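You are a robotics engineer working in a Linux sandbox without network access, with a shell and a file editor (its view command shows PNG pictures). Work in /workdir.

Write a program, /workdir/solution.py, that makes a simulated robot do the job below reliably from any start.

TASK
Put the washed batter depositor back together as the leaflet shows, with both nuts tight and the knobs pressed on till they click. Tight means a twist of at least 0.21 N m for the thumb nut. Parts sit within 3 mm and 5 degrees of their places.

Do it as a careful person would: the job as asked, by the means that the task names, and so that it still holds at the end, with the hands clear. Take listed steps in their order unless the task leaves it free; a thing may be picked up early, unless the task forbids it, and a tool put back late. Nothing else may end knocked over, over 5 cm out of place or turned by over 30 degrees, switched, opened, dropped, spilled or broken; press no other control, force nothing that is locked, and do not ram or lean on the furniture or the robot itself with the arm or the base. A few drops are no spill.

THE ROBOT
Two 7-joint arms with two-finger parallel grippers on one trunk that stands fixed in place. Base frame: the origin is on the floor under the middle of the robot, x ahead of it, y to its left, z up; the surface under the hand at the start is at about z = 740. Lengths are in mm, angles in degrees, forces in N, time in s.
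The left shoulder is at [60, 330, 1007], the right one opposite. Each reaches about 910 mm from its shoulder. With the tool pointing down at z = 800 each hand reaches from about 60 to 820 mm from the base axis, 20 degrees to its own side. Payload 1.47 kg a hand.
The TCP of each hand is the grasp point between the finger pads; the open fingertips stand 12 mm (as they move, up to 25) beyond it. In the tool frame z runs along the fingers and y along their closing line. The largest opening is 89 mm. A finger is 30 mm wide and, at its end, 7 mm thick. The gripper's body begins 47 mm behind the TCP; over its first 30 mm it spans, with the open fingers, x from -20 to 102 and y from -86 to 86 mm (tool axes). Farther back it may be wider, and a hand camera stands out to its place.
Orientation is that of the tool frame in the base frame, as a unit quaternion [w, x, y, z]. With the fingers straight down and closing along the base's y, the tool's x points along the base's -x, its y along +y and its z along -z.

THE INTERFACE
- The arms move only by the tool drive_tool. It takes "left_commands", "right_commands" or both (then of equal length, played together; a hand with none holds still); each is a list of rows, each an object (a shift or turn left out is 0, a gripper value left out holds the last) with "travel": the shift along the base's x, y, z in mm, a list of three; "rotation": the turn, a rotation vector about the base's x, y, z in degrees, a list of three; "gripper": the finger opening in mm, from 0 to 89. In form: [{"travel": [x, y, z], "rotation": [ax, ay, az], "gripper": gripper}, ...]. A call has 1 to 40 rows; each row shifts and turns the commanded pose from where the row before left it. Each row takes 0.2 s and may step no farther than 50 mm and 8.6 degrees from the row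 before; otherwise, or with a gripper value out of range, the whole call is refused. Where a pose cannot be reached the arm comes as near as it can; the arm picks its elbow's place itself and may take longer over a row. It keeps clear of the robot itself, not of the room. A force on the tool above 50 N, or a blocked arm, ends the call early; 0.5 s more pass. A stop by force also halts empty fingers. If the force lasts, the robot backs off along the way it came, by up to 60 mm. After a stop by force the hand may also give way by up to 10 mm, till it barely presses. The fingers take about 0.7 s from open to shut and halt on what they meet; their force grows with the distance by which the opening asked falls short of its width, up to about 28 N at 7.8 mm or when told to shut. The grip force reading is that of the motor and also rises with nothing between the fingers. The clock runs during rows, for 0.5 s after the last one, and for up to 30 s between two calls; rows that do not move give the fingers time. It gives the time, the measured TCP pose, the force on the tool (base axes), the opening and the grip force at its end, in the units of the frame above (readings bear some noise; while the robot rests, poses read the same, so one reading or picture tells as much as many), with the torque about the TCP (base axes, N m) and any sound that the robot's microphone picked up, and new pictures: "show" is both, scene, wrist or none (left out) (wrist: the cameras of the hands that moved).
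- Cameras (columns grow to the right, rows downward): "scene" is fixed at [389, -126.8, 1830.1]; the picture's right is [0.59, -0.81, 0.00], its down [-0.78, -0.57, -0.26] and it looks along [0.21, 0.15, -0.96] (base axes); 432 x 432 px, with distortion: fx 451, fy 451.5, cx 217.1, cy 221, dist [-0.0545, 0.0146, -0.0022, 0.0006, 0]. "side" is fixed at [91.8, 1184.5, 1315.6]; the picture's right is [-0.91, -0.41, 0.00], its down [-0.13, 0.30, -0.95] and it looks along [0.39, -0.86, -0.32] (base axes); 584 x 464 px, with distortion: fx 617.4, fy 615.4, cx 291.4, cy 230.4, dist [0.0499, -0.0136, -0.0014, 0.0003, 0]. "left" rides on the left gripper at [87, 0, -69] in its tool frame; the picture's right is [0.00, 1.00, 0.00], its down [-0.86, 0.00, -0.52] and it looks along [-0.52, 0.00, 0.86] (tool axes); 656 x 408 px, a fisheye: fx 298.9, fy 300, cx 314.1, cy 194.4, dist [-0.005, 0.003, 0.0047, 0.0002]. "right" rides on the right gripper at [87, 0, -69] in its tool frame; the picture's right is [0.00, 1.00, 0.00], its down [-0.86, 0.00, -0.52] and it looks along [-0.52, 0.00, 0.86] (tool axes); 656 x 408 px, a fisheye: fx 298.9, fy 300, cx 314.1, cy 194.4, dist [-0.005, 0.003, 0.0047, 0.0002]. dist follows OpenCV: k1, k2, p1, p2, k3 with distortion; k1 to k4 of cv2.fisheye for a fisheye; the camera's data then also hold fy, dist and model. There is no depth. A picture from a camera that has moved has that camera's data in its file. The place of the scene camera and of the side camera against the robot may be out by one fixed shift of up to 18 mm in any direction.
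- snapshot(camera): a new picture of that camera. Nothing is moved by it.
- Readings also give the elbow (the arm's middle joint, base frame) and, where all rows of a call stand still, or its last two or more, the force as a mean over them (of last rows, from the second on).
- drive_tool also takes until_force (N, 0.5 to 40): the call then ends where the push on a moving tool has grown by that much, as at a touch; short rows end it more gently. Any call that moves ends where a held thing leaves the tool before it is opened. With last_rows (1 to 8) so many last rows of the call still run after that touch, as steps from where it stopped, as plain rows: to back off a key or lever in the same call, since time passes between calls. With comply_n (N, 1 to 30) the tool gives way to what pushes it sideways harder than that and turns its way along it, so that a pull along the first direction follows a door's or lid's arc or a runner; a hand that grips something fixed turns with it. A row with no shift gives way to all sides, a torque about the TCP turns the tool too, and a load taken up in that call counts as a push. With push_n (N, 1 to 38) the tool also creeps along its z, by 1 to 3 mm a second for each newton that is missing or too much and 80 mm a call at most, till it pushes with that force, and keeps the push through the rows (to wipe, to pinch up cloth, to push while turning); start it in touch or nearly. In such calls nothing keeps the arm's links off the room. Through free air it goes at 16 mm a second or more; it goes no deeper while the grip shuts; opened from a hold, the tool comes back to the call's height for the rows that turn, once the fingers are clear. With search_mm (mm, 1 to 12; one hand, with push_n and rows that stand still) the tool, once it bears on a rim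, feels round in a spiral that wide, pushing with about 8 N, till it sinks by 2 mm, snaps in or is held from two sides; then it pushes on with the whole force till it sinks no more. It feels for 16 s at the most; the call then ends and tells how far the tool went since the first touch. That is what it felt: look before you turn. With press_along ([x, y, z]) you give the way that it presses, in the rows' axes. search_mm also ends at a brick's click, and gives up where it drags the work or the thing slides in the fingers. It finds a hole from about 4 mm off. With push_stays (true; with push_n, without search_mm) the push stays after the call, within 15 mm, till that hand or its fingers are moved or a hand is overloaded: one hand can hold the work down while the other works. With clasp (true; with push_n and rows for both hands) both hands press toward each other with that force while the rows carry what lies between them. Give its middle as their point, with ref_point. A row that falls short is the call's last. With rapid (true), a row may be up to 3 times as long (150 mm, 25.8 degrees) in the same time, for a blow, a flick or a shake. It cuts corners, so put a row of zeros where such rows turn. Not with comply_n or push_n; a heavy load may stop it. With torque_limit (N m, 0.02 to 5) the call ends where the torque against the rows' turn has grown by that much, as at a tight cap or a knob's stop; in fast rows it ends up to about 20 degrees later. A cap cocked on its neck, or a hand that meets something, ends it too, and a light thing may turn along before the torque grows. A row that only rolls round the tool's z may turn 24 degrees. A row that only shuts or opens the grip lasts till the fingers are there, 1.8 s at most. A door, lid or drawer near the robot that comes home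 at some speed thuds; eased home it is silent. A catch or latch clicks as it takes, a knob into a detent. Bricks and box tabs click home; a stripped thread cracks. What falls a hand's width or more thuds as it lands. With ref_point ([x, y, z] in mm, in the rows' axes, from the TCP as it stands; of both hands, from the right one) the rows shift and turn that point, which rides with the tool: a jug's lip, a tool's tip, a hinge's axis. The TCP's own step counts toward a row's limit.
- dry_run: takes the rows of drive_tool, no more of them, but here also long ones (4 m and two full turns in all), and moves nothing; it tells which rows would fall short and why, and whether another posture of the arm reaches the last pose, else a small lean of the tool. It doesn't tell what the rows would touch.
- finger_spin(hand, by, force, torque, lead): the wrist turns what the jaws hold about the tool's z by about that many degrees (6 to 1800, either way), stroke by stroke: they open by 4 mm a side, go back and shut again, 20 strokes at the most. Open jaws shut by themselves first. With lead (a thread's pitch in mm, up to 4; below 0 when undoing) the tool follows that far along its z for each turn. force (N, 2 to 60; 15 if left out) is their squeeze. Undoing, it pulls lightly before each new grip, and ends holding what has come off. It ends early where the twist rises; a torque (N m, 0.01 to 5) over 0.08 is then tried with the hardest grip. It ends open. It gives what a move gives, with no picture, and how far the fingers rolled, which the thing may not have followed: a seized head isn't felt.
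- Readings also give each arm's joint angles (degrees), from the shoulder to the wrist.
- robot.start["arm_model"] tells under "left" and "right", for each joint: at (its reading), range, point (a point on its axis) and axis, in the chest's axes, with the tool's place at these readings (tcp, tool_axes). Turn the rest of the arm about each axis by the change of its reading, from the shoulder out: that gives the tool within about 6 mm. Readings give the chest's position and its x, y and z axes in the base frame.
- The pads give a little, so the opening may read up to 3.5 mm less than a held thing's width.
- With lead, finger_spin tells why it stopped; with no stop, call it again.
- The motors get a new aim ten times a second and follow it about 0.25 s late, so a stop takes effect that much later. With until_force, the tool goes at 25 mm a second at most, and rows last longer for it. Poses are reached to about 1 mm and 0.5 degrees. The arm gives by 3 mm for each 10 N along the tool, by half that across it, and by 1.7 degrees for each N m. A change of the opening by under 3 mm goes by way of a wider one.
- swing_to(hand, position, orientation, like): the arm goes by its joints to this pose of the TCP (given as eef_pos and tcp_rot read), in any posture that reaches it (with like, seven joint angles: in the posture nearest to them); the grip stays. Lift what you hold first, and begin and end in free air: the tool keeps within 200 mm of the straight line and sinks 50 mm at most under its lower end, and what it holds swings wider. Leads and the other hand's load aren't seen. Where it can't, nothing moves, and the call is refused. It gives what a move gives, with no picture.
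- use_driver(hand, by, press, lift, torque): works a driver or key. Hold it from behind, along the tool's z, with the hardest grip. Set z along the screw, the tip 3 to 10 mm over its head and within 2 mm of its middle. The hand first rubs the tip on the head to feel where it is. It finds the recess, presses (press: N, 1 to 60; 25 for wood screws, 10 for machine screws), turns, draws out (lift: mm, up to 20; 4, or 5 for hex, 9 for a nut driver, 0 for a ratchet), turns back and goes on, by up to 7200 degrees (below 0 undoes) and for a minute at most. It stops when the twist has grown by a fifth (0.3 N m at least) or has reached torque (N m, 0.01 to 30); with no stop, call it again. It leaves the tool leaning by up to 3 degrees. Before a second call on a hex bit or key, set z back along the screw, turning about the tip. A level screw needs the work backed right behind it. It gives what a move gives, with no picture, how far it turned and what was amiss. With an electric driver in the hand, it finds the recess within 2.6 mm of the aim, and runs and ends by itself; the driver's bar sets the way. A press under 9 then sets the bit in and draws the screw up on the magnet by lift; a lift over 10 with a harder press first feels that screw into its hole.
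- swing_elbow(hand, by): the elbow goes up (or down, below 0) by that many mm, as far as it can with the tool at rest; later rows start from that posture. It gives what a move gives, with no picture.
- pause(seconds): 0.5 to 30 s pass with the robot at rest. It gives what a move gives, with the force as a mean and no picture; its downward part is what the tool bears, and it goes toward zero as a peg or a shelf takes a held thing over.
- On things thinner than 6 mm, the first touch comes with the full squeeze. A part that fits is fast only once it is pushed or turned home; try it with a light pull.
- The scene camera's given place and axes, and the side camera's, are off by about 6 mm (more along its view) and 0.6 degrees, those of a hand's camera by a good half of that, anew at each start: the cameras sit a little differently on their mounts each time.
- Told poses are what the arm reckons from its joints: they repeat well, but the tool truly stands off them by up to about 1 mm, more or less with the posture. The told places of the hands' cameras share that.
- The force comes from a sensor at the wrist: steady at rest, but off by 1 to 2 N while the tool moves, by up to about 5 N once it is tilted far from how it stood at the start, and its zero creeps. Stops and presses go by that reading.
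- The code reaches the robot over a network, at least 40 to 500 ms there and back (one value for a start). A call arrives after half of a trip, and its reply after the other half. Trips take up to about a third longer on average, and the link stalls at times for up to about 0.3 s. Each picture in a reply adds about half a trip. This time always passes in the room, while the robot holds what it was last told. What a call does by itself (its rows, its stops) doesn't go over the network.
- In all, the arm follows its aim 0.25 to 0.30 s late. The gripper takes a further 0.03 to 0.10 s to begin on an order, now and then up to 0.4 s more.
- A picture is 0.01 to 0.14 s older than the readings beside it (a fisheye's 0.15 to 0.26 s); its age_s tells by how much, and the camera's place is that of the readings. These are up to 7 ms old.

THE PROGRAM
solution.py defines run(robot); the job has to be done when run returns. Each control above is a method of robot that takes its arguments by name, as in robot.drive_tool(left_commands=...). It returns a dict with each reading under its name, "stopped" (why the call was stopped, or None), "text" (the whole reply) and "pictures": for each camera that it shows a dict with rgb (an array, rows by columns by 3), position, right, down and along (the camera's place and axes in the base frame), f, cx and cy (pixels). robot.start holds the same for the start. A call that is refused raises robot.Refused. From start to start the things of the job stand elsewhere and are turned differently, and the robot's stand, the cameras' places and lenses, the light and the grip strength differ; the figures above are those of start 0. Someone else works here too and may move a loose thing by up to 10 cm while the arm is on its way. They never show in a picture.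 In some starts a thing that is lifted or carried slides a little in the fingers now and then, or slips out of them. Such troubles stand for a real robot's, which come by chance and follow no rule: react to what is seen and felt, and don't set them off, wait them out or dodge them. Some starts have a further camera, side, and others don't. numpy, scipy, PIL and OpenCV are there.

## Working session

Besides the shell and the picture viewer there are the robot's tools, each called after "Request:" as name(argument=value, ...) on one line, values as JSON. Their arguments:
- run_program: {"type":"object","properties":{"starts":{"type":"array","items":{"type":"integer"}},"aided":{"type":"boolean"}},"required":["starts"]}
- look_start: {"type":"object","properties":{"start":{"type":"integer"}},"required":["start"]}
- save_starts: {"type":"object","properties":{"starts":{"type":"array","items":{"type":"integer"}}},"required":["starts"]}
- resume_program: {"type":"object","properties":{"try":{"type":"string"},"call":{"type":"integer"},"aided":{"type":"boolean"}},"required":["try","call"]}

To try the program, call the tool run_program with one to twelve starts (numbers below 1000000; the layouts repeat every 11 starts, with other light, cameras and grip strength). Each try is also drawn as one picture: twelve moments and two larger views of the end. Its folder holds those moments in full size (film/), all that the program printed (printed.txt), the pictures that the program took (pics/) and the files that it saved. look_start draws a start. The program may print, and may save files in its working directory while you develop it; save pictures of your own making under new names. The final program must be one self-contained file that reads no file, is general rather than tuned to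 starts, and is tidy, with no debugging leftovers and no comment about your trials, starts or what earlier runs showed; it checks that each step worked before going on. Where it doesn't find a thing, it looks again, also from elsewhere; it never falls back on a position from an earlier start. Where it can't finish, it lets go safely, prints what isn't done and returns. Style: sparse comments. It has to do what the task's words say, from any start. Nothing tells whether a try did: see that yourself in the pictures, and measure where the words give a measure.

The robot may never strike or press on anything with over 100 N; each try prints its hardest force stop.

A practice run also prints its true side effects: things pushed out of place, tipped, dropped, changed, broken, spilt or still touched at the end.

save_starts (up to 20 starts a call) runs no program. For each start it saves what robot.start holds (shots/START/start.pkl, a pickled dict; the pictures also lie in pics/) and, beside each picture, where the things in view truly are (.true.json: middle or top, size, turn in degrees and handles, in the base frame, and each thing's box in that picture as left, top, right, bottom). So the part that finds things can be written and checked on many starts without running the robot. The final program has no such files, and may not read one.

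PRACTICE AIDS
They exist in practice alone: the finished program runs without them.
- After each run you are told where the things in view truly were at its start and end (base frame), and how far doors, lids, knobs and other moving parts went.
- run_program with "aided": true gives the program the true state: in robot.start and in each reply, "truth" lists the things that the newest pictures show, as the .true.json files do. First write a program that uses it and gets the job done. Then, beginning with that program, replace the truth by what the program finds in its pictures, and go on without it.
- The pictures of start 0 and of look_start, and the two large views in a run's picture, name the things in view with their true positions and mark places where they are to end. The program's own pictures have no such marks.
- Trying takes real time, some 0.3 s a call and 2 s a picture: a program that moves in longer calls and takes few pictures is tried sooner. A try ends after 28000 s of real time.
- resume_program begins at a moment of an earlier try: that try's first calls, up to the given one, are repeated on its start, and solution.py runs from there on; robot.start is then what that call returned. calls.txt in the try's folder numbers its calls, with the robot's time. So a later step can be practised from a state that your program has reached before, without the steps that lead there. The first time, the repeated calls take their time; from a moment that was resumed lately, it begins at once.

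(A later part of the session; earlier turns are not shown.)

```bash
cd /workdir; cat src/g_job.py
```

```text
# ---------------------------------------------------------------- the job

NUT_TORQUE = 0.3


def squared(part, tool):
    """A part's pose in the tool frame once the pads have centred and squared it."""
    H = np.linalg.inv(tool) @ part.T
    grip, axis = apply(H, UP * part.spec.grip) * [1, 0, 1], unit(H[:3, 2] * [1, 0, 1])
    x = np.array([0, np.sign(H[1, 0]), 0.0]) if part.kind in FLAT else np.cross([0, -1.0, 0], axis)
    return pose(grip - axis * part.spec.grip, np.column_stack([x, np.cross(axis, x), axis]))


def apart(shape, A, B):
    return np.linalg.norm(apply(A, shape.all_points) - apply(B, shape.all_points), axis=1).max()


def in_hand(part, view, held, sideways):
    """Measures a held part's pose in the tool frame. Gives it and the share of its edges that agree."""
    y = view.tool[:3, 1]
    moves = np.array([np.r_[UP, 0, 0, 0], np.r_[0, 0, 0, y], np.r_[sideways * np.cross(y, UP), 0, 0, 0], np.r_[0.3 * y, 0, 0, 0]])
    shape = ALL_ROUND.get(part.kind, part.shape.face) if part.fallen else part.shape.face
    T, match = fit(shape, view.tool @ held, [view], moves, (3.5, 2, 1, 0.5), stiff=1.0)
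    return np.linalg.inv(view.tool) @ T, match


class Job(Robot):
    # ---- choosing

    def choose(self, parts, slots, avoid=None, wanted=lambda plan: True):
        """The cheapest plan that can be carried out for one of the parts, or None."""
        maps = {part: self.room.heights(part) for part in parts}
        options = [plan for part in parts for plan in plans(maps[part], self.arms, part, slots)]

        def rank(plan):
            return plan.cost + 0.8 * leftover(options, plan, slots) - 2 * (plan.part.at[0] > self.room.frame[0, 3])

        for plan in sorted(filter(wanted, options), key=rank)[:30]:
            heights = maps[plan.part]
            if plan.slot is None:
                plan = plan._replace(place=self.parking(plan.arm, plan.part, plan.grip, heights, slots, avoid), avoid=avoid)
            if plan.place is None:
                continue
            arm, start, goal = plan.arm, raised(plan.pick, 30), raised(plan.place, plan.part.spec.entry + 18)
            poses = route(arm, heights, start, goal, self.outline(plan.grip.width, plan.part, np.linalg.inv(plan.grip.tool)), True)
            if poses and arm.can(arm.sweep([arm.tool, raised(plan.pick, LIFT), plan.pick], 60) + poses[::2] + [plan.place]):
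                log('plan', plan.part.kind, plan.part.at, round(lean_of(plan.part.T)), arm.side, plan.cost, np.array(tool_angles(plan.pick)), plan.opening, plan.slot, np.array(tool_angles(plan.place)), plan.grip.lean, plan.place[:2, 3] if plan.slot is None else '')
                return plan
        return None

    def parking(self, arm, part, grip, heights, slots=(), avoid=None):
        """A tool pose that sets a part down on the mat, in reach of an arm that also reaches the slots."""
        def reached(other, at):
            return strain(other, pose(at) @ BEARINGS @ pose(turn=tool_axes(0, 0)), LIFT).min() < 1.5

        space, level = Space(heights), arm.frame[2, 3]
        takers = [a for a in self.arms if any(reached(a, seat_of(a, part.kind, s)[:3, 3]) for s in slots)] or self.arms
        for spot in self.free_spots((520, 0), heights):
            useless = not part.fallen and np.linalg.norm((spot - part.at)[:2]) < 30
            if useless or avoid is not None and np.linalg.norm((spot - avoid)[:2]) < 130:
                continue
            T = pose(spot) @ part.shape.resting(level, grip.lean)
            if heights[under(apply(T, part.shape.all_points), 12)].max() < TABLE + 1 and any(reached(a, spot + UP * level) for a in takers):
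                cost, place = placing(space, arm, part.kind, grip, T, False)
                if cost < 4:
                    return place
        return None

    def make_room(self, part):
        """A plan that moves a neighbour away from a part that can't be taken, or None."""
        room = self.room
        near = sorted((p for p in room.loose() if p is not part and (p.kind not in FLAT or p.relays)), key=part.distance)
        near = [p for p in near if part.distance(p) < 110 + part.shape.radius + p.shape.radius]
        for gone in [[p] for p in near] + [near]:
            if gone and plans(room.heights(part, [p for p in room.parts if p not in gone]), self.arms, part, part.spec.slots):
                plan = self.choose(gone, (), part.at)
                if plan:
                    return plan
        return None

    def way_to(self, parts, slots):
        """A plan for one of the parts; failing that after a closer look, one that makes room for it."""
        plan = self.choose(parts, slots)
        for part in parts:
            if plan is None:
                views = [view for side in (-45, 45) for view in self.look_down(part.at + [0, side, 0])]
                self.room.notice(views, zone_round(part.at, 160))
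                for same in filter(part.clashes, self.room.loose(part.kind)):
                    plan = plan or self.choose([same], slots) or self.make_room(same)
                    same.misses += 2 * (plan is None)
        return plan

    def walled_in(self):
        """A plan that brings forward a part that the growing depositor would make hard to take, or None."""
        order = list(SPECS)
        for part in self.room.loose():
            x, y, _ = apply(np.linalg.inv(self.room.frame), part.at)
            if part.kind in FLAT + ('nozzle',) or part.misses or part.relays or x < -130 or abs(y) > 240:
                continue
            before = order[:order.index(part.kind)]
            then = [Part(k, seat_of(self.arms[0], k, s), slot=s) for k in before for s in SPECS[k].slots]
            then += [Part(part.kind, seat_of(self.arms[0], part.kind, s), slot=s) for s in part.spec.slots[1:]]
            then += [p for p in self.room.loose() if p.kind not in before]
            later = min([plan.cost for plan in plans(self.room.heights(part, then), self.arms, part, part.spec.slots)], default=99)
            plan = self.way_to([part], ()) if later > 40 else self.choose([part], ()) if later > 11 else None
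            if plan and plan.cost < later - 3:
                log('  walled in', later)
                return plan
        return None

    # ---- taking

    def sight(self, arm, part, views):
        """Measures a loose part's pose. Gives it and the share of its edges that agree."""
        shape, T = part.form, part.T
        views = [self.room.suited(view, part.kind) if part.fallen else view for view in views]
        lowest = part.points[:, 2].min() - arm.frame[2, 3]
        for level in (0, REST_TOP):
            if abs(lowest - level) < 2.5:
                T = raised(T, level - lowest)
        T, match = fit(shape, T, views, part.moves, (6, 3, 1.5, 0.7))
        across = unit(np.cross(UP + [0.01, 0, 0], T[:3, 2]))
        turns = np.eye(3) if part.kind in FLAT else [across, np.cross(across, T[:3, 2])]
        moves = np.vstack([np.eye(6)[:3], np.hstack([np.zeros_like(turns), turns])])
        free, better = fit(shape, T, views, moves, (5, 3, 1.5, 0.7), stiff=0.3)
        log('  sight', len(views), T[:3, 3], match, 'free', free[:3, 3], lean_of(free), better)
        if len(views) > 1 and better > match + (0.03 if part.fallen else 0.2):
            return free, better
        return T, max(match, better - 0.1)

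    def approach(self, plan):
        """Looks at the part from above. Gives the view and the part as it is now known."""
        arm, part = plan.arm, plan.part
        self.travel(arm, raised(plan.pick, LIFT), plan.opening)
        view = self.look(arm)
        self.room.notice([view], zone_round(part.at, 160))
        same = [p for p in self.room.loose(part.kind) if p.clashes(part)]
        if same:
            T, match = self.sight(arm, same[0], [view])
            if match > 0.45:
                same[0].T, same[0].score = T, 1 + match
                return view, same[0]
            same[0].misses, same[0].score = same[0].misses + 1 + (match < 0.3), 1.0
        raise Trouble('it is not where it was')

    def take(self, plan, slots):
        arm = plan.arm
        first, part = self.approach(plan)
        part.misses += 1
        plan = self.choose(self.room.loose(part.kind) if slots else [part], slots, plan.avoid, lambda p: (p.arm, p.part) == (arm, part))
        if plan is None:
            raise Trouble('there is no room for the fingers')
        tips = apply(plan.pick, block((-15, 15), [0], [fingertip(plan.opening)]))[:, 2].min()
        hover = part.points[:, 2].max() + 12 - tips
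        self.travel(arm, raised(plan.pick, LIFT if apart(part.shape, plan.pick, raised(arm.tool, -LIFT)) > 10 else hover), plan.opening)
        arm.glide(raised(plan.pick, hover))
        pick, second = plan.pick, arm.look()
        if part.kind in FASTENERS and part.kind in self.room.toppled:
            T, match = part.examine([second, first])
            if match > 0.4 and abs(lean_of(T) - lean_of(part.T)) > 60:
                part.T, part.score = T, 2.0
                raise Trouble('it lies another way up')
        part.tried += (pick,)
        T, match = self.sight(arm, part, [first, second])
        if match > 0.45 and fit(part.form, T, [second], reaches=(1,))[1] > 0.35:
            moved = T @ np.linalg.inv(part.T)
            pick = moved @ pick if part.fallen or part.kind in FLAT else pose(apply(moved, part.at) - part.at) @ pick
            part.T = T
        elif part.gone(second) or not Space(self.room.heights(part)).blind(pick[None], part.at)[0]:
            raise Trouble('it has moved')
        arm.settle(raised(pick, hover), 0.7)
        if arm.shift(-UP * (hover - 3.5), 5, until_force=5):
            raise Trouble('the fingers met something')
        if part.kind == 'ring':
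            arm.shift(-UP * 12, 1.2, until_force=2.5)
        else:
            arm.settle(pick, 0.7)
        arm.grip(0 if plan.grip.askew else plan.grip.width - (3 if part.kind == 'ring' else 12 if part.fallen else 9))
        log('  grip', part.kind, arm.width, arm.reading('grasp_force'), (arm.tool - pick)[:3, 3])
        if not arm.opening + 1.3 < arm.width < plan.grip.width + 2.5:
            raise Trouble('the grip missed')
        view = arm.look()
        held = np.linalg.inv(view.tool) @ part.T if plan.grip.askew else squared(part, view.tool)
        seen, match = in_hand(part, view, held, 1.0)
        log('  in hand', apply(seen, part.shape.middle) - apply(held, part.shape.middle), turn_of(seen[:3, :3] @ held[:3, :3].T)[1], match)
        self.load = Load(part, plan.grip, seen if match > 0.6 and apart(part.shape, seen, held) > 3 else held, seen, arm.width)
        self.room.vacate(part)
        for slot in slots:
            if part.kind in FASTENERS and not part.fallen and np.linalg.norm((seat_of(arm, part.kind, slot) - part.T)[:2, 3]) < 4:
                return plan._replace(slot=slot, place=None)
        if arm.rise(30, 8, until_force=15):
            raise Trouble('it is stuck')
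        part.misses, part.tried = part.misses - 1, ()
        return plan

    def check_load(self, arm):
        """Makes sure that the part is still held, and follows it if it has slid in the fingers."""
        part, _, held, before, width = self.load
        view = arm.look()
        if arm.width < arm.opening + 1:
            raise Trouble('it slipped from the fingers')
        narrow, down = arm.width < width - 5, -view.tool[2, :3]
        slides = [(by, *in_hand(part, view, pose(down * by) @ before, 0.3)) for by in np.arange(0, 17, 4) + 16 * narrow]
        _, seen, match = max(slides, key=lambda slide: slide[2] - 0.006 * slide[0])
        log('  in hand', apply(seen, part.shape.middle) - apply(before, part.shape.middle), turn_of(seen[:3, :3] @ before[:3, :3].T)[1], match)
        if narrow or match > 0.48 and apart(part.shape, seen, before) > 2.5:
            log('  SLID')
            self.load = self.load._replace(held=seen @ np.linalg.inv(before) @ held, seen=seen, width=arm.width)
        if narrow:
            arm.grip(arm.width - 9)
            raise Trouble('it has slid too far')

    # ---- setting down and fitting

    def release(self, arm, T, slot):
        part = self.load.part
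        self.load, part.T, part.slot, part.score = None, T, slot, 1.3
        arm.grip(max(arm.width, part.spec.width) + 7)
        arm.rise(45)

    def set_down(self, arm, place):
        part = self.load.part
        self.travel(arm, raised(place, 30))
        self.check_load(arm)
        gap = apply(arm.tool @ self.load.held, part.shape.all_points)[:, 2].min() - arm.frame[2, 3]
        if not arm.shift(-UP * max(gap - 7, 0), 4, until_force=4):
            arm.shift(-UP * 22, 1.3, until_force=3)
        T = arm.tool @ self.load.held
        if part.kind not in FLAT and lean_of(T) < 25:
            T = pose((*T[:2, 3], arm.frame[2, 3]))
        part.relays += 1
        self.release(arm, T, None)
        self.room.notice([self.look(arm)], zone_round(part.at, 120))

    def lower(self, arm, goal, force=6.0):
        """Lowers the load to its place, feeling for it if need be. Tells whether it got there."""
        arm.shift(-UP * max((arm.tool - goal)[2, 3] + 6, 2), 1.5, until_force=force)
        log('  lowered', (arm.tool - goal)[:3, 3], arm.reading('wrist_force'))
        if (arm.tool - goal)[2, 3] > 2.5:
            arm.drive([{}], push_n=10, search_mm=4, press_along=[0, 0, -1])
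            log('  searched', (arm.tool - goal)[:3, 3], arm.reading('wrist_force'))
        return (arm.tool - goal)[2, 3] < 2.5

    def drop_in(self, arm, goal):
        """The ring is let go at the rim of the nozzle's cup, where the fingers can't follow."""
        arm.shift(-UP * 10, 1.2, until_force=3)
        log('  lowered', (arm.tool - goal)[:3, 3], arm.reading('wrist_force'))
        return True

    def press_on(self, arm, goal):
        arm.clicked = False
        arm.shift(-UP * ((arm.tool - goal)[2, 3] + 7), 1.5, until_force=6)
        log('  lowered', (arm.tool - goal)[:3, 3], arm.reading('wrist_force'))
        if not arm.clicked and (arm.tool - goal)[2, 3] > 8:
            arm.drive([{}], push_n=10, search_mm=4, press_along=[0, 0, -1])
        for force in (12, 20):
            if not arm.clicked and (arm.tool - goal)[2, 3] < 8:
                arm.shift(-UP * 15, 1.0, until_force=force)
                log('  pressed', (arm.tool - goal)[:3, 3], arm.reading('wrist_force'))
        return arm.clicked or (arm.tool - goal)[2, 3] < 1

    def screw_on(self, arm, goal):
        """Starts the thread with a half turn, tries it with a pull, and spins the nut down till it is tight."""
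        if not self.lower(arm, raised(goal, 8), 4):
            return False
        rows = int(np.clip((arm.limits[6, 1] - 20 - arm.reading('joint angles')[6]) / 15, 1, 12))
        arm.drive([dict(rotation=[0, 0, -15])] * rows, push_n=4, press_along=[0, 0, -1], torque_limit=0.3)
        low = arm.tool[2, 3]
        log('  turned', (arm.tool - goal)[:3, 3], arm.reading('torque'))
        arm.shift(UP * 7, 0.7, until_force=7)
        log('  pulled', (arm.tool - goal)[:3, 3], arm.reading('wrist_force'))
        if arm.tool[2, 3] > low + 2.5:
            return False
        arm.drive([{}], push_n=1, press_along=[0, 0, -1])
        for _ in range(7):
            self.last = self.robot.finger_spin(hand=arm.side, by=1800, lead=1.25, torque=NUT_TORQUE)
            log('  spun', (arm.tool - goal)[:3, 3], self.last['stopped'])
            if self.last['stopped']:
                break
        if 'torque' not in (self.last['stopped'] or ''):
            raise Trouble('the nut did not tighten')
        return True

    def fit_in(self, plan):
        """Brings the load to its slot and makes it fast. A plan with no place has it on the slot already."""
        arm, part = plan.arm, plan.part
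        seat, planned = seat_of(arm, part.kind, plan.slot), (arm.tool if plan.place is None else plan.place) @ self.load.held
        if part.kind in FLAT:
            seat = seat if seat[:3, 0] @ planned[:3, 0] > 0 else seat @ HALF_TURN
        else:
            seat = pose(seat[:3, 3], spin(UP * np.degrees(np.arctan2(planned[1, 0], planned[0, 0]))))
        way = {'ring': self.drop_in, 'nut': self.screw_on, 'knob': self.press_on}.get(part.kind, self.lower)
        for attempt in range(3):
            if attempt or plan.place is not None:
                self.travel(arm, raised(seat @ np.linalg.inv(self.load.held), part.spec.entry + 18))
                self.check_load(arm)
                start = raised(seat @ np.linalg.inv(self.load.held), part.spec.entry + 4)
                arm.glide(start)
                arm.settle(start)
            goal = seat @ np.linalg.inv(self.load.held)
            if way(arm, goal):
                self.release(arm, seat, plan.slot)
                return self.confirm(part, [arm.look()])
            if arm.rise(part.spec.entry + 18 - (arm.tool - goal)[2, 3], 4, until_force=25):
                raise Trouble('it is stuck')
        raise Trouble('it does not go into its place')

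    def confirm(self, part, views, within=2.5):
        """Looks whether a part sits at its seat, and takes it off the list if it does not."""
        def home(views):
            T = self.room.in_slot(part.kind, part.T, views) if views else None
            return T is not None and abs((T - part.T)[2, 3]) < within

        if not home(views) and not home(self.look_down(part.at)):
            self.room.parts.remove(part)
            self.room.toppled.add(part.kind)
            raise Trouble('it does not sit in its place')

    def review(self):
        """The barrels stand loose till the plate is on, so they are looked at again after a mishap among them."""
        barrels = [p for p in self.room.parts if p.kind == 'barrel' and p.slot is not None]
        views = self.look_down(self.room.frame[:3, 3]) if barrels else []
        for part in barrels:
            self.confirm(part, views, 4.5)
        self.shaken = False

    # ---- the whole

    def recover(self, kind):
        """Gets the hand free and empty after trouble, and looks at what is there now."""
        arm, load = self.busy, self.load
        if arm is None:
            return
        where, self.last = arm.tool[:3, 3], self.robot.pause(seconds=2)
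        self.shaken |= np.linalg.norm((where - self.room.frame[:3, 3])[:2]) < 300 and bool(self.room.open_slots('plate'))
        if load and arm.opening + 1 < arm.width < load.grip.width + 2.5:
            arm.rise(25, 6, until_force=20)
            place = self.parking(arm, load.part, load.grip, self.room.heights(load.part))
            if place is not None:
                return self.set_down(arm, place)
        if load:
            self.load = None
            self.room.parts.remove(load.part)
            self.room.toppled.add(load.part.kind)
        if arm.width < 80:
            arm.grip(arm.width + 8)
        arm.rise(np.clip(TABLE + 160 - where[2], 10, 90), until_force=15)
        self.room.notice([self.look(arm)], zone_round(where, 200))
        self.seek(load.part.kind if load else kind, where)

    def advance(self, kind):
        """Does the next thing toward fitting a part of this kind."""
        room, slots = self.room, self.room.open_slots(kind)
        atop = [p for p in room.loose('plate') if p.points[:, 2].max() > TABLE + SHELF and p.misses < 4]
        if self.shaken and not atop:
            return self.review()
        if all(p.misses > 1 for p in room.loose(kind)):
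            self.seek(kind, room.frame[:3, 3] + [120, 0, 0])
            if room.open_slots(kind) != slots:
                return
        plan = self.way_to(atop, ()) if atop else self.walled_in() if len(slots) == len(SPECS[kind].slots) else None
        plan = plan or self.way_to(room.loose(kind), slots)
        if plan is None:
            raise Trouble('it was not found, or there is no way to take it')
        plan = self.take(plan, slots if plan.part.kind == kind and not self.shaken else ())
        if plan.slot is None:
            self.set_down(plan.arm, plan.place)
        else:
            self.fit_in(plan)

    def assemble(self):
        for kind in SPECS:
            if self.room.missing(kind):
                self.seek(kind, self.room.frame[:3, 3] + [120, 0, 0])
        tries = dict.fromkeys(SPECS, 0)
        while kind := next((kind for kind in SPECS if self.room.open_slots(kind)), None):
            tries[kind] += 1
            if tries[kind] > 14 + 4 * len(SPECS[kind].slots):
                raise Trouble(f'a {kind} could not be fitted')
            checkpoint(self, kind)
            try:
                self.advance(kind)
            except Trouble as trouble:
                log('TROUBLE', trouble)
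                for _ in range(3):
                    try:
                        self.recover(kind)
                        break
                    except Trouble as again:
                        log('TROUBLE again', again)
        self.park()
```

```bash
cd /workdir; cat dev.py off.py lib.py w23.py ed.py
```

```text
# ---- dev harness
import pickle as _pk, sys as _sys, traceback as _tb, time as _tm
class _Rec:
    def __init__(s, robot):
        s.r, s.start, s.Refused, s.n, s.f = robot, robot.start, robot.Refused, 0, open('rec.pkl', 'wb')
        s.keep('start', {}, robot.start)
    def keep(s, name, kw, r):
        if isinstance(r, dict):
            r = dict(r); r['pictures'] = {c: dict(p, rgb=cv2.imencode('.png', p['rgb'], [cv2.IMWRITE_PNG_COMPRESSION, 1])[1]) for c, p in (r.get('pictures') or {}).items()}
        _pk.dump((name, kw, r), s.f); s.f.flush()
    job, fate = None, (None, 0)
    def inject(s, kw):
        job = s.job
        if job and job.last['clock'] > CAP: raise SystemExit
        if not (DROPS and job and job.load and len(kw) == 1): return False
        rows = list(kw.values())[0]
        if len(rows) < 8: return False
        key = (id(job.load.part), job.load.part.T.tobytes())
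        if s.fate[0] != key:
            rng = np.random.default_rng(int(abs(job.load.part.T[:3, 3].sum()) * 1000))
            drops = job.load.part.__dict__.get('drops', 0)
            p = DROPS.get(job.load.part.kind, 0) * (s.count.get(job.load.part.kind, 0) < 1) * (not job.load.part.fallen)
            s.fate = (key, int(rng.uniform(0.1, 1) * len(rows)) if rng.random() < p else -1)
        k = s.fate[1]
        if k < 0: return False
        s.fate = (key, -1); s.count[job.load.part.kind] = s.count.get(job.load.part.kind, 0) + 1
        arm = job.busy; rows[:] = (rows + [{}] * 4)[:k + 3] + [{}, dict(gripper=arm.opening)]; rows[:] = rows[:40]; k = len(rows) - 5
        rows[k] = dict(rows[k], gripper=min(arm.width + 12, 89)); rows[-1] = dict(gripper=arm.opening)
        log('DROP', job.load.part.kind, k)
        return True
    count = {}
    def __getattr__(s, name):
        def call(**kw):
            s.n += 1
            fake = name == 'drive_tool' and s.inject(kw)
            try:
                r = getattr(s.r, name)(**kw)
                if fake: r = dict(r, stopped='INJECTED: the held thing left the tool')
            except s.Refused as e:
                s.keep(name, kw, str(e)); log('REFUSED', name, e); raise
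            s.keep(name, kw, r)
            h = kw.get('hand') or ('left' if 'left_commands' in kw else 'right')
            if h + '_eef_pos' in r:
                rows = kw.get(h + '_commands') or []
                extra = [l for l in r['text'].split('\n') if l and not l.startswith(('left', 'right', 'chest', 'clock'))]
                o = {k: v for k, v in kw.items() if not k.endswith('commands') and k not in ('hand', 'position', 'orientation', 'like')}
                log('   ', name[:5], h[0], len(rows), o or '', r[h + '_eef_pos'], 'F', r[h + '_wrist_force'], 'w', r[h + '_width'], r[h + '_grasp_force'], 'E', int(r[h + '_elbow'][1]), r['stopped'] or '', extra or '')
            return r
        return call
_LOG = [None, None]
def log(*a):
    if _LOG[0] is None: _LOG[0] = open('log.txt', 'w')
    with np.printoptions(precision=2, suppress=True, linewidth=200):
        print(_LOG[1].n if _LOG[1] else 0, *[round(float(x), 2) if isinstance(x, (float, np.floating)) else x for x in a], file=_LOG[0]); _LOG[0].flush()
def recorded(robot):
    _LOG[1] = _Rec(robot); return _LOG[1]

_STOP = [None]
def _dump(o):
    d = dict(o.__dict__)
    for k in ('robot', 'last'): d.pop(k, None)
    return d
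def checkpoint(job, kind):
    import types
    arms = [{k: v for k, v in a.__dict__.items() if k not in ('robot', 'job')} for a in job.arms]
    room = {k: v for k, v in job.room.__dict__.items() if k not in ('voxels', 'parts')}
    parts = [{k: v for k, v in p.__dict__.items() if k not in ('shape', 'spec')} for p in job.room.parts]
    rest = {k: v for k, v in job.__dict__.items() if k not in ('robot', 'last', 'arms', 'room', 'views', 'load', 'busy')}
    views = [dict(w.__dict__, plain=None, image=np.uint8(np.clip(w.image * 80, 0, 255))) for w in job.views]
    import gzip
    n = _LOG[1].n
    _pk.dump((arms, room, parts, rest, job.arms.index(job.busy) if job.busy else None, job.robot.start['arm_model']), gzip.open('state_%d.pkl' % n, 'wb', 1))
    if not _STOP[0] or _STOP[0] != [id(w) for w in job.views]:
        _STOP[0] = [id(w) for w in job.views]; _pk.dump(views, gzip.open('views_%d.pkl' % n, 'wb', 1))
    log('CHECKPOINT', kind, len(job.room.open_slots(kind)), job.last['clock'])
    if UNTIL == kind: raise SystemExit
def restore(robot, run, n):
    import gzip, glob
    arms, room, parts, rest, busy, model = _pk.load(gzip.open('/workdir/runs/%s/state_%d.pkl' % (run, n)))
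    job = Job.__new__(Job); job.__dict__.update(rest); job.robot = robot; job.last = robot.start; job.load = None; job.__dict__.setdefault('shaken', False)
    robot.start.setdefault('arm_model', model)
    job.arms = tuple(Arm.__new__(Arm) for a in arms)
    for a, d in zip(job.arms, arms): a.__dict__.update(d); a.robot = robot; a.job = job
    job.room = Room(room['frame']); job.room.__dict__.update(room)
    for d in parts:
        p = Part(d['kind'], d['T']); p.__dict__.update(d); job.room.parts.append(p)
    job.busy = None if busy is None else job.arms[busy]
    k = max(m for m in (int(f.split('_')[-1][:-4]) for f in glob.glob('/workdir/runs/%s/views_*.pkl' % run)) if m <= n)
    job.views = []
    for d in _pk.load(gzip.open('/workdir/runs/%s/views_%d.pkl' % (run, k))):
        w = View.__new__(View); w.__dict__.update(d); w.image = np.float32(w.image) / 80; w.plain = None; job.views.append(w)
    return job
def run(robot):
    robot = recorded(robot); t0 = _tm.process_time()
    try:
        if RESUME:
            robot.n = RESUME[1]; job = restore(robot, *RESUME)
        else:
            job = Job(robot); job.survey()
        robot.job = job
        job.assemble()
    except SystemExit: log('exit')
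    except Exception: log(_tb.format_exc()); print(_tb.format_exc()[-100:])
    log('cpu', _tm.process_time() - t0)
from u1 import *
import types,json
from w1 import truth
G=globals()
exec(open('dev.py').read().split('def restore')[1].split('def run(')[0].join(['def restore','']),G); _pk=pickle
NAMES={'nozzle':'nozzle','seal ring':'ring','barrel':'barrel','piston':'piston','knob':'knob','clamp plate':'plate','push bar':'bar'}
class Fake:
    class Refused(Exception): pass
    def __init__(s,start): s.start=start
def load(run,n=None):
    ns=sorted(int(f.split('_')[-1][:-4]) for f in glob.glob(f'runs/{run}/state_*.pkl')); n=ns[0] if n is None else n
    R=records(run); n0=int(open(f'runs/{run}/log.txt').readline().split()[0]); n0=n0 if n0>5 else 0
    job=restore(Fake(dict(R[n-n0][2],**{k:v for k,v in R[0][2].items() if k in('arm_model',)})),run,n)
    job.room.__dict__.setdefault('rails',np.zeros(CELLS,bool))
    return job
def compare(job,s):
    left=list(job.room.loose()); out=[]
    for t in truth(s):
        k=NAMES[t['name']]; c=np.array(t['centre'])
        m=[p for p in left if p.kind==k and np.linalg.norm((p.at-c)[:2])<14]
        if not m: out.append(f'MISSING {k} {c} tilt {t["tilt"]}'); continue
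        left.remove(m[0]); e=np.linalg.norm((m[0].at-c)[:2])
        if e>3.5 or abs(lean_of(m[0].T)-t['tilt'])>8 or m[0].score<1.3: out.append(f'{k} e={e:.1f} lean {lean_of(m[0].T):.0f}/{t["tilt"]} s={m[0].score:.2f}')
    out+=[f'+{p.kind} {p.at.round()[:2]} {lean_of(p.T):.0f} {p.score:.2f}' for p in left]
    return '; '.join(out)
class Replay:
    class Refused(Exception): pass
    def __init__(s,run,n):
        s.R=records(run); s.n=n; s.start=dict(s.R[n][2],arm_model=s.R[0][2]['arm_model'])
    def __getattr__(s,name):
        def call(**kw):
            s.n+=1; nm,k,r=s.R[s.n]
            if nm!=name or ('show' in kw)!=('show' in k): raise SystemExit(f'diverged at {s.n}')
            if isinstance(r,str): raise s.Refused(r)
            return decoded(r)
        return call
def before(run,call): return max(n for n in (int(f.split('_')[-1][:-4]) for f in glob.glob(f'runs/{run}/state_*.pkl')) if n<call)
def replay(run,call):
    n=before(run,call); return restore(Replay(run,n),run,n)
import glob
exec('\n'.join(open(f).read() for f in sorted(glob.glob('/workdir/'+__import__('os').environ.get('SRC','src')+'/[a-y]_*.py'))))
import pickle,time,sys
def log(*a): print(*a)
def checkpoint(*a): pass
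from mont import mont
np.set_printoptions(precision=2,suppress=True,linewidth=170)
def bgr(v,gain=130): return np.uint8(np.clip(v.image[...,::-1]*gain,0,255))
def draw(im,v,shape,T,col=(0,255,255),s=1,n=120):
    P,N=shape.outline(T,v.eye,n)
    for p in v.project(P): cv2.circle(im,tuple(np.int32(np.round((p+.5)*s-.5))),0 if s<2 else 1,col,-1)
def classes(v):
    o=np.zeros(v.image.shape)
    for k,c in dict(red=(0,0,255),yellow=(0,255,255),teal=(0,200,0),white=(255,255,255),dark=(160,0,160),mat=(120,60,0)).items(): o+=v.maps[k][...,None]/255*c
    return np.uint8(np.clip(o,0,255)*(.4+.6*v.clear[...,None]))
def records(run):
    f=open(f'/workdir/runs/{run}/rec.pkl','rb'); out=[]
    while True:
        try: n,kw,r=pickle.load(f)
        except EOFError: return out
        out.append((n,kw,r))
def decoded(r):
    if not isinstance(r,dict): return r
    r=dict(r); r['pictures']={c:dict(p,rgb=cv2.imdecode(p['rgb'],1)) for c,p in r['pictures'].items()}; return r
def views(run,side=None,fix={}):
    out=[]
    for i,(n,kw,r) in enumerate(records(run)):
        if isinstance(r,dict):
            for c in r['pictures']:
                if c in('left','right') and side in(None,c):
                    v=View(decoded(r)['pictures'][c],r[c+'_width'],fix.get(c,np.eye(4))); v.side=c; v.call=i; v.r=r; out.append(v)
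    return out
from off import *
for run,kind,ns in (('022_start44','plate',(411,)),('022_start49','plate',(385,)),('022_start54','plate',(461,)),('022_start50','bar',(690,)),('022_start46','barrel',(403,)),('022_start52','nut',(588,)),('022_start47','barrel',())):
    job=load(run,before(run,(ns or [430])[0]+1)); fx={a.side:a.fix for a in job.arms}; R=records(run); room=job.room
    def V(n):
        r=decoded(R[n][2]); side=[c for c in r['pictures']][0]; return View(r['pictures'][side],r[side+'_width'],fx[side])
    vs=[V(n) for n in ns]; room.toppled.add(kind); print(run)
    room.parts=[p for p in room.parts if p.kind!=kind or p.slot is not None]; room.chart(); t=time.time()
    if kind in FLAT: room.notice_flat(kind,vs)
    elif ns: room.notice_aloft(kind,vs[0])
    else: room.parts.append(Part('barrel',pose((315,-180,0))@SHAPES['barrel'].resting(740,85,40),1.5))
    print('   ',round(time.time()-t),[(p.at,lean_of(p.T).round(),round(p.score,2)) for p in room.loose(kind)])
    for slots in (room.open_slots(kind),()):
        t=time.time(); plan=job.choose(room.loose(kind),slots); print('   ',round(time.time()-t),plan and plan.grip.tool[:3,3])
def sub(f,a,b,n=1):
    f='/workdir/'+f; s=open(f).read(); assert s.count(a)>=1,(f,a); open(f,'w').write(s.replace(a,b) if n==0 else s.replace(a,b,n))
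def between(f,a,b,new):
    f='/workdir/'+f; s=open(f).read(); i=s.index(a); j=s.index(b,i+1) if b else len(s); open(f,'w').write(s[:i]+new+s[j:])
```

```bash
cd /workdir; ./C 023_start65 330 470 | grep -v "^[0-9]*     " | cut -c1-250 | head -60; python3 - <<'E'
import json,glob
print(glob.glob('/workdir/runs/023_start65/*')[:12])
E
```

```text
331   in slot plate [1.27 0.18 5.69] 0.43 0.63
331 flat [(np.float64(0.94), array([678.53, -62.36, 813.83]), array([ -0.1,   0.1, 129.7])), (np.float64(0.94), array([678.52, -62.37, 813.82]), array([ -0.1,   0. , 129.7])), (np.float64(0.94), array([678.53, -62.36, 813.82]), array([ -0.1,   0.1, 1
331   seek plate [678.6   7.5] [(array([678.53, -62.36, 813.83]), 0, np.float64(1.94))]
331 CHECKPOINT plate 1 685.2
331 plan plate [678.53 -62.36 813.83] 0 right 40.01 [39.66 18.  ] 65 None [90. 18.] 0 [410.    35.18]
338   sight 1 [677.92 -61.76 805.83] 0.99 free [678.02 -61.66 806.49] 0.09 0.99
338 plan plate [677.91 -61.75 813.83] 0 right 43.2 [39.66 18.  ] 65 None [90. 18.] 0 [410.    35.18]
340   sight 2 [678.07 -61.72 805.83] 0.92 free [678.2  -61.61 806.55] 0.29 0.96
343   grip plate 54.0 24.7 [0.48 0.22 0.81]
344   in hand [ 0.22 -0.04 -0.47] -0.12 0.83
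347 TROUBLE it slipped from the fingers
355   in slot plate [-0.   -0.18  7.42] 0.34 0.57
355 flat [(np.float64(0.96), array([675.94, -64.13, 815.73]), array([  6.3, -20.3, 142.6])), (np.float64(0.96), array([675.94, -64.12, 815.72]), array([  6.2, -20.3, 142.6])), (np.float64(0.96), array([675.94, -64.13, 815.72]), array([  6.2, -20.3, 1
355   seek plate [659.  -77.5] [(array([675.94, -64.13, 815.73]), 16, np.float64(1.96))]
355 CHECKPOINT plate 1 729.9
355 plan plate [675.94 -64.13 815.73] 16 right 36.84 [54.91 37.28] 65 None [90. 24.] 0 [410.    33.18]
359   sight 1 [675.64 -61.92 808.04] 0.96 free [675.7  -61.95 808.46] 15.89 0.97
359 plan plate [675.61 -64.15 815.73] 16 right 40.6 [54.96 37.28] 65 None [90. 24.] 0 [410.    33.18]
361   sight 2 [675.73 -61.86 808.04] 0.97 free [675.8  -61.92 808.45] 15.77 0.97
365   grip plate 54.0 24.8 [ 0.07 -0.13  0.37]
366   in hand [ 0.06  0.1  -0.37] 0.05 0.52
369 TROUBLE it slipped from the fingers
377   in slot plate [ 0.43 -0.4  -1.27] 0.23 0.37
377 flat [(np.float64(0.93), array([669.54, -55.27, 813.72]), array([ 2. , -1.7, 97.5])), (np.float64(0.93), array([669.54, -55.27, 813.72]), array([ 2. , -1.6, 97.5])), (np.float64(0.93), array([669.54, -55.27, 813.71]), array([ 2. , -1.7, 97.5])), 
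377   seek plate [ 621.1 -111.8] [(array([669.54, -55.27, 813.72]), 2, np.float64(1.93))]
377 CHECKPOINT plate 1 771.3
377 plan plate [669.54 -55.27 813.72] 2 right 40.13 [ 7.51 17.94] 65 None [90. 18.] 0 [410.    35.18]
381   sight 1 [669.13 -55.46 805.73] 1.0 free [669.23 -55.61 806.35] 0.53 1.0
381 plan plate [669.18 -55.77 813.72] 2 right 43.64 [ 7.58 11.94] 65 None [90. 12.] 0 [410.    33.55]
385   sight 2 [669.26 -55.53 805.73] 0.88 free [669.45 -55.66 806.21] 0.04 0.94
388   grip plate 54.0 25.6 [-0.01  0.25  0.91]
389   in hand [ 0.59  0.25 -0.58] 0.04 0.6
393   in hand [ 0.17 -0.09  0.02] 0.16 0.78
398 CHECKPOINT plate 1 813.4
403   in slot barrel [ 0.5  -1.35  0.83] 1.0 1.0
403   in slot barrel [-0.01  0.05 -0.05] 0.17 0.51
405   in slot barrel [ 0.4  -0.66  3.13] 0.41 0.45
405 TROUBLE it does not sit in its place
408 CHECKPOINT barrel 1 834.4
411   in slot barrel [ 0.53 -1.03  1.  ] 1.0 1.0
411   in slot barrel [ 0.54 -0.44  0.58] 0.84 0.84
411 CHECKPOINT barrel 1 839.5
411 plan barrel [573.13  55.98 763.54] 88 left 16.51 [-20.3   0. ] 57 None [-60.   79.1] 9 [428.31 377.38]
416   sight 1 [528.54  71.65 765.14] 0.4 free [526.3   73.25 758.15] 94.46 0.73
416 plan barrel [573.24  56.32 760.37] 96 left 27.23 [-18.93   0.  ] 57 None [-37.5   78.76] 17 [534.43  41.29]
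418   sight 2 [528.6   71.87 764.83] 0.31 free [527.34  72.94 758.48] 90.3 0.61
418 TROUBLE the arm fell short
422 CHECKPOINT barrel 1 861.6
427   in slot barrel [ 0.42 -1.24  0.79] 1.0 1.0
427   in slot barrel [ 0.42 -0.62  0.31] 0.87 0.86
427 CHECKPOINT barrel 1 869.7
427 plan barrel [571.78  56.17 758.23] 90 left 30.44 [-20.67   6.  ] 57 None [-37.5  79.3] 17 [534.41  41.31]
432   sight 1 [527.6   72.71 761.53] 0.61 free [526.41  73.04 757.24] 87.48 0.6
432 plan barrel [572.    55.87 762.4 ] 89 left 32.79 [69.23  0.  ] 75.18 None [-90.  -0.] 88.96 [430.76  50.  ]
437   sight 2 [529.26  72.27 760.49] 0.39 free [529.04  71.72 757.86] 84.06 0.58
441   grip barrel 64.0 27.3 [ 0.09 -0.52  0.84]
442   in hand [ 0.8   1.18 -0.46] -0.33 0.61
446   in hand [-0.75  0.25  1.16] 0.16 0.54
451 CHECKPOINT barrel 1 919.0
451 plan barrel [416.08  49.1  769.74] 89 right 21.52 [ 0.1 42. ] 57 None [-75.   -47.04] 0 [ 513.06 -161.43]
['/workdir/runs/023_start65/state_331.pkl', '/workdir/runs/023_start65/log.txt', '/workdir/runs/023_start65/views_65.pkl', '/workdir/runs/023_start65/film', '/workdir/runs/023_start65/state_408.pkl', '/workdir/runs/023_start65/state_543.pkl', '/workdir/runs/023_start65/state_231.pkl', '/workdir/runs/023_start65/state_567.pkl', '/workdir/runs/023_start65/state_514.pkl', '/workdir/runs/023_start65/state_562.pkl', '/workdir/runs/023_start65/calls.txt', '/workdir/runs/023_start65/state_620.pkl']
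```

```bash
cd /workdir; ./C 023_start60 620 660 | cut -c1-260; ./C 023_start60 884 892 | cut -c1-260
```

```text
620     drive r 11  [457.9, -9.1, 798.2] F [0.5, 0.8, -0.6] w 27.6 28.0 E -99  
621     drive r 2  [452.6, -13.5, 796.5] F [0.6, 1.0, -0.6] w 27.6 28.3 E -73  
622     drive r 2  [449.5, -16.6, 798.6] F [0.9, 0.7, -0.7] w 27.6 28.2 E -60  
623     drive r 2  [447.7, -18.4, 797.9] F [0.5, 1.0, -0.6] w 27.6 27.3 E -58  
624     drive r 2 {'show': 'wrist'} [447.6, -18.2, 797.9] F [0.5, 0.8, -0.8] w 27.6 27.6 E -58  
624   in hand [-0.42  0.04  0.62] 0.74 0.73
625     drive r 6 {'until_force': 4} [447.6, -17.5, 775.1] F [0.6, 0.9, -0.7] w 27.6 27.7 E -55  
626     drive r 17 {'until_force': 3} [447.9, -18.2, 768.0] F [0.4, 0.7, 0.4] w 27.6 27.9 E -53 stopped in row 8 (right hand): TOUCH 
627     drive r 1  [447.9, -18.2, 768.0] F [0.1, 0.8, 0.1] w 34.8 0.1 E -53  
628     drive r 4  [447.9, -18.3, 812.9] F [0.3, 0.9, -0.1] w 34.8 0.0 E -60  
629     drive r 2 {'show': 'wrist'} [447.9, -18.1, 812.6] F [0.9, 1.2, -0.1] w 34.8 0.1 E -59  
629 CHECKPOINT nut 1 1282.7
629 plan nut [460.72 -31.35 749.64] 0 left 0.89 [0. 0.] 39 122.0 [90.02  0.  ] 0 
630     drive r 2  [452.3, -57.6, 812.6] F [0.4, 0.7, 0.0] w 34.8 0.0 E -76  
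631     drive r 10  [479.6, -279.9, 812.5] F [0.4, 0.2, -0.2] w 34.8 0.1 E -261  
632     drive r 9  [480.4, -279.2, 901.0] F [0.4, 0.3, -0.1] w 34.8 0.0 E -374 stopped in row 5 (right hand): the arm was blocked (forearm on something outside); the commanded pose is now the measured one ['the right forearm leant on something, up to 23 N', 's
632 TROUBLE stopped in row 5 (right hand): the arm was blocked (forearm on something outside); the commanded pose is now the measured one
633     pause r 0 {'seconds': 2} [480.5, -279.4, 901.2] F [0.2, 0.4, 0.2] w 34.8 0.1 E -374  ['the right forearm leant on something, up to 14 N', 'stops so far: 1']
634     drive r 1  [480.6, -279.7, 901.5] F [0.4, 0.1, 0.0] w 42.9 0.0 E -374  ['the right forearm leant on something, up to 13 N', 'stops so far: 1']
635     drive r 1 {'until_force': 15} [480.6, -278.7, 909.3] F [0.4, 0.4, -0.1] w 42.9 0.2 E -365 stopped in row 1 (right hand): the arm was blocked (forearm on something outside); the commanded pose is now the measured one ['the right forearm leant on somethi
636     drive r 2 {'show': 'wrist'} [480.6, -278.7, 909.2] F [0.5, 0.1, 0.0] w 42.9 0.2 E -365  ['hardest press of base, trunk or arm so far: 65 N', 'stops so far: 2']
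636 CHECKPOINT nut 1 1295.7
636 plan nut [460.72 -31.35 749.64] 0 left 0.89 [0. 0.] 39 122.0 [90.02  0.  ] 0 
637     drive r 6  [480.6, -279.0, 922.6] F [0.7, 0.5, 0.0] w 42.9 0.1 E -365 stopped in row 3 (right hand): the arm was blocked (forearm on something outside); the commanded pose is now the measured one ['the right forearm leant on something, up to 25 N', 'ha
637 TROUBLE stopped in row 3 (right hand): the arm was blocked (forearm on something outside); the commanded pose is now the measured one
638     pause r 0 {'seconds': 2} [480.6, -278.9, 922.6] F [0.3, 0.2, 0.0] w 42.9 0.0 E -365  ['hardest press of base, trunk or arm so far: 65 N', 'stops so far: 3']
639     drive r 1  [480.6, -278.9, 922.6] F [0.2, 0.1, 0.0] w 50.7 0.0 E -365  ['hardest press of base, trunk or arm so far: 65 N', 'stops so far: 3']
640     drive r 1 {'until_force': 15} [480.4, -278.6, 932.7] F [0.6, 0.4, -0.2] w 50.7 0.2 E -370  ['hardest press of base, trunk or arm so far: 65 N', 'stops so far: 3']
641     drive r 2 {'show': 'wrist'} [480.3, -278.9, 932.4] F [0.5, 0.1, -0.3] w 50.7 0.0 E -371  ['hardest press of base, trunk or arm so far: 65 N', 'stops so far: 3']
641 CHECKPOINT nut 1 1303.7
641 plan nut [460.72 -31.35 749.64] 0 left 0.89 [0. 0.] 39 122.0 [90.02  0.  ] 0 
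642     drive r 6  [480.3, -278.7, 949.6] F [0.5, 0.2, -0.1] w 50.7 0.1 E -369 stopped in row 3 (right hand): the arm was blocked (forearm on something outside); the commanded pose is now the measured one ['the right forearm leant on something, up to 69 N', 'h
642 TROUBLE stopped in row 3 (right hand): the arm was blocked (forearm on something outside); the commanded pose is now the measured one
643     pause r 0 {'seconds': 2} [480.2, -278.6, 949.6] F [0.4, 0.4, -0.3] w 50.7 0.1 E -369  ['hardest press of base, trunk or arm so far: 68 N', 'stops so far: 4']
644     drive r 1  [480.2, -278.6, 949.6] F [0.4, 0.3, -0.4] w 58.8 0.1 E -369  ['hardest press of base, trunk or arm so far: 68 N', 'stops so far: 4']
645     drive r 1 {'until_force': 15} [479.8, -279.0, 959.5] F [0.2, 0.5, -0.5] w 58.8 0.1 E -373  ['hardest press of base, trunk or arm so far: 68 N', 'stops so far: 4']
646     drive r 2 {'show': 'wrist'} [480.0, -279.2, 959.8] F [0.5, 0.9, -0.1] w 58.8 0.1 E -373  ['hardest press of base, trunk or arm so far: 68 N', 'stops so far: 4']
646 CHECKPOINT nut 1 1311.8
646 plan nut [460.72 -31.35 749.64] 0 left 0.89 [0. 0.] 39 122.0 [90.02  0.  ] 0 
647     drive r 5  [478.2, -276.9, 976.2] F [0.5, 0.4, 0.0] w 58.8 0.1 E -368 stopped in row 3 (right hand): the arm was blocked (forearm on something outside); the commanded pose is now the measured one ['the right forearm leant on something, up to 69 N', 'ha
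647 TROUBLE stopped in row 3 (right hand): the arm was blocked (forearm on something outside); the commanded pose is now the measured one
648     pause r 0 {'seconds': 2} [478.3, -276.8, 976.3] F [0.9, 0.6, -0.2] w 58.8 0.1 E -368  ['hardest press of base, trunk or arm so far: 68 N', 'stops so far: 5']
649     drive r 1  [478.3, -276.8, 976.3] F [0.7, 0.4, -0.3] w 66.8 0.1 E -368  ['hardest press of base, trunk or arm so far: 68 N', 'stops so far: 5']
650     drive r 1 {'until_force': 15} [477.6, -276.9, 986.5] F [0.3, 0.3, -0.6] w 66.8 0.0 E -372  ['hardest press of base, trunk or arm so far: 68 N', 'stops so far: 5']
651     drive r 2 {'show': 'wrist'} [477.7, -277.0, 986.4] F [0.5, 0.4, -0.4] w 66.8 0.1 E -371  ['hardest press of base, trunk or arm so far: 68 N', 'stops so far: 5']
651 CHECKPOINT nut 1 1320.1
651 plan nut [460.72 -31.35 749.64] 0 left 0.89 [0. 0.] 39 122.0 [90.02  0.  ] 0 
652     drive r 3  [480.5, -276.1, 984.8] F [0.4, 0.3, 0.0] w 66.8 0.1 E -374  ['the right forearm leant on something, up to 29 N', 'hardest press of base, trunk or arm so far: 68 N', 'stops so far: 5']
653     drive r 4  [479.9, -278.1, 999.0] F [0.6, 0.5, -0.4] w 66.8 0.1 E -366 stopped in row 3 (right hand): the arm was blocked (forearm on something outside); the commanded pose is now the measured one ['the right forearm leant on something, up to 83 N', 'h
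653 TROUBLE stopped in row 3 (right hand): the arm was blocked (forearm on something outside); the commanded pose is now the measured one
654     pause r 0 {'seconds': 2} [479.9, -278.2, 999.0] F [0.5, 0.4, 0.0] w 66.8 0.1 E -366  ['hardest press of base, trunk or arm so far: 82 N', 'stops so far: 6']
655     drive r 1  [479.9, -278.2, 999.0] F [0.6, 0.2, -0.3] w 74.9 0.0 E -366  ['hardest press of base, trunk or arm so far: 82 N', 'stops so far: 6']
656     drive r 1 {'until_force': 15} [479.9, -278.3, 1008.9] F [0.1, 0.2, 0.1] w 74.9 0.1 E -369  ['hardest press of base, trunk or arm so far: 82 N', 'stops so far: 6']
657     drive r 2 {'show': 'wrist'} [480.0, -278.3, 1008.8] F [0.2, 0.1, -0.2] w 74.9 0.1 E -369  ['hardest press of base, trunk or arm so far: 82 N', 'stops so far: 6']
657 CHECKPOINT nut 1 1329.3
657 plan nut [460.72 -31.35 749.64] 0 left 0.89 [0. 0.] 39 122.0 [90.02  0.  ] 0 
658     drive r 4  [479.7, -277.9, 1059.6] F [0.4, 0.7, -0.2] w 74.9 0.1 E -376  ['the right forearm leant on something, up to 42 N', 'hardest press of base, trunk or arm so far: 82 N', 'stops so far: 6']
659     swing r 0  [479.2, -278.2, 1059.3] F [0.2, 0.6, 0.0] w 74.9 0.0 E -326  ['the right forearm leant on something, up to 45 N', 'hardest press of base, trunk or arm so far: 82 N', 'stops so far: 6']
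660     drive l 7  [480.5, 330.0, 890.2] F [-0.5, -0.1, 1.0] w 34.3 0.0 E 330  ['hardest press of base, trunk or arm so far: 82 N', 'stops so far: 6']
884     drive r 2  [678.2, 101.9, 957.4] F [0.8, 0.7, 0.0] w 23.9 22.8 E -183  ['hardest press of base, trunk or arm so far: 82 N', 'stops so far: 6']
885     drive r 21 {'until_force': 6.0} [678.2, 102.1, 933.1] F [0.7, 0.5, 1.1] w 23.9 23.2 E -180 stopped in row 21 (right hand): TOUCH ['hardest press of base, trunk or arm so far: 82 N', 'stops so far: 6', "stopped in row 21 (right hand): TOUCH"]
885   lowered [0.24 0.57 0.25] [0.7 0.5 1.1]
886     drive r 1  [678.1, 102.1, 933.1] F [0.9, 0.8, 0.4] w 30.7 0.1 E -180  ['hardest press of base, trunk or arm so far: 82 N', 'stops so far: 6']
887     drive r 4  [678.1, 101.5, 977.0] F [0.8, 0.8, 0.2] w 30.7 0.0 E -187  ['hardest press of base, trunk or arm so far: 82 N', 'stops so far: 6']
888     drive r 2 {'show': 'wrist'} [678.1, 101.6, 977.2] F [0.9, 0.8, 0.4] w 30.7 0.1 E -187  ['hardest press of base, trunk or arm so far: 82 N', 'stops so far: 6']
888   in slot bar [0.25 0.71 0.13] 0.8 0.94
888 CHECKPOINT knob 3 1910.4
888 plan knob [449.08 148.32 750.94] 0 left 0.7 [0. 0.] 35 0.0 [-127.48    0.  ] 0 
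889     drive r 9  [537.3, -168.3, 976.9] F [0.7, 0.6, 0.3] w 30.7 0.1 E -317  ['hardest press of base, trunk or arm so far: 82 N', 'stops so far: 6']
889 TROUBLE the arm cannot go that way
890     pause r 0 {'seconds': 2} [537.8, -168.0, 977.2] F [1.3, 0.5, 0.2] w 30.7 0.1 E -314  ['hardest press of base, trunk or arm so far: 82 N', 'stops so far: 6']
891     drive r 1  [537.8, -168.0, 977.2] F [1.0, 0.7, 0.4] w 38.7 0.1 E -314  ['hardest press of base, trunk or arm so far: 82 N', 'stops so far: 6']
892     drive r 1 {'until_force': 15} [537.7, -168.5, 987.9] F [1.2, 0.7, 0.4] w 38.7 0.0 E -319  ['hardest press of base, trunk or arm so far: 82 N', 'stops so far: 6']
```

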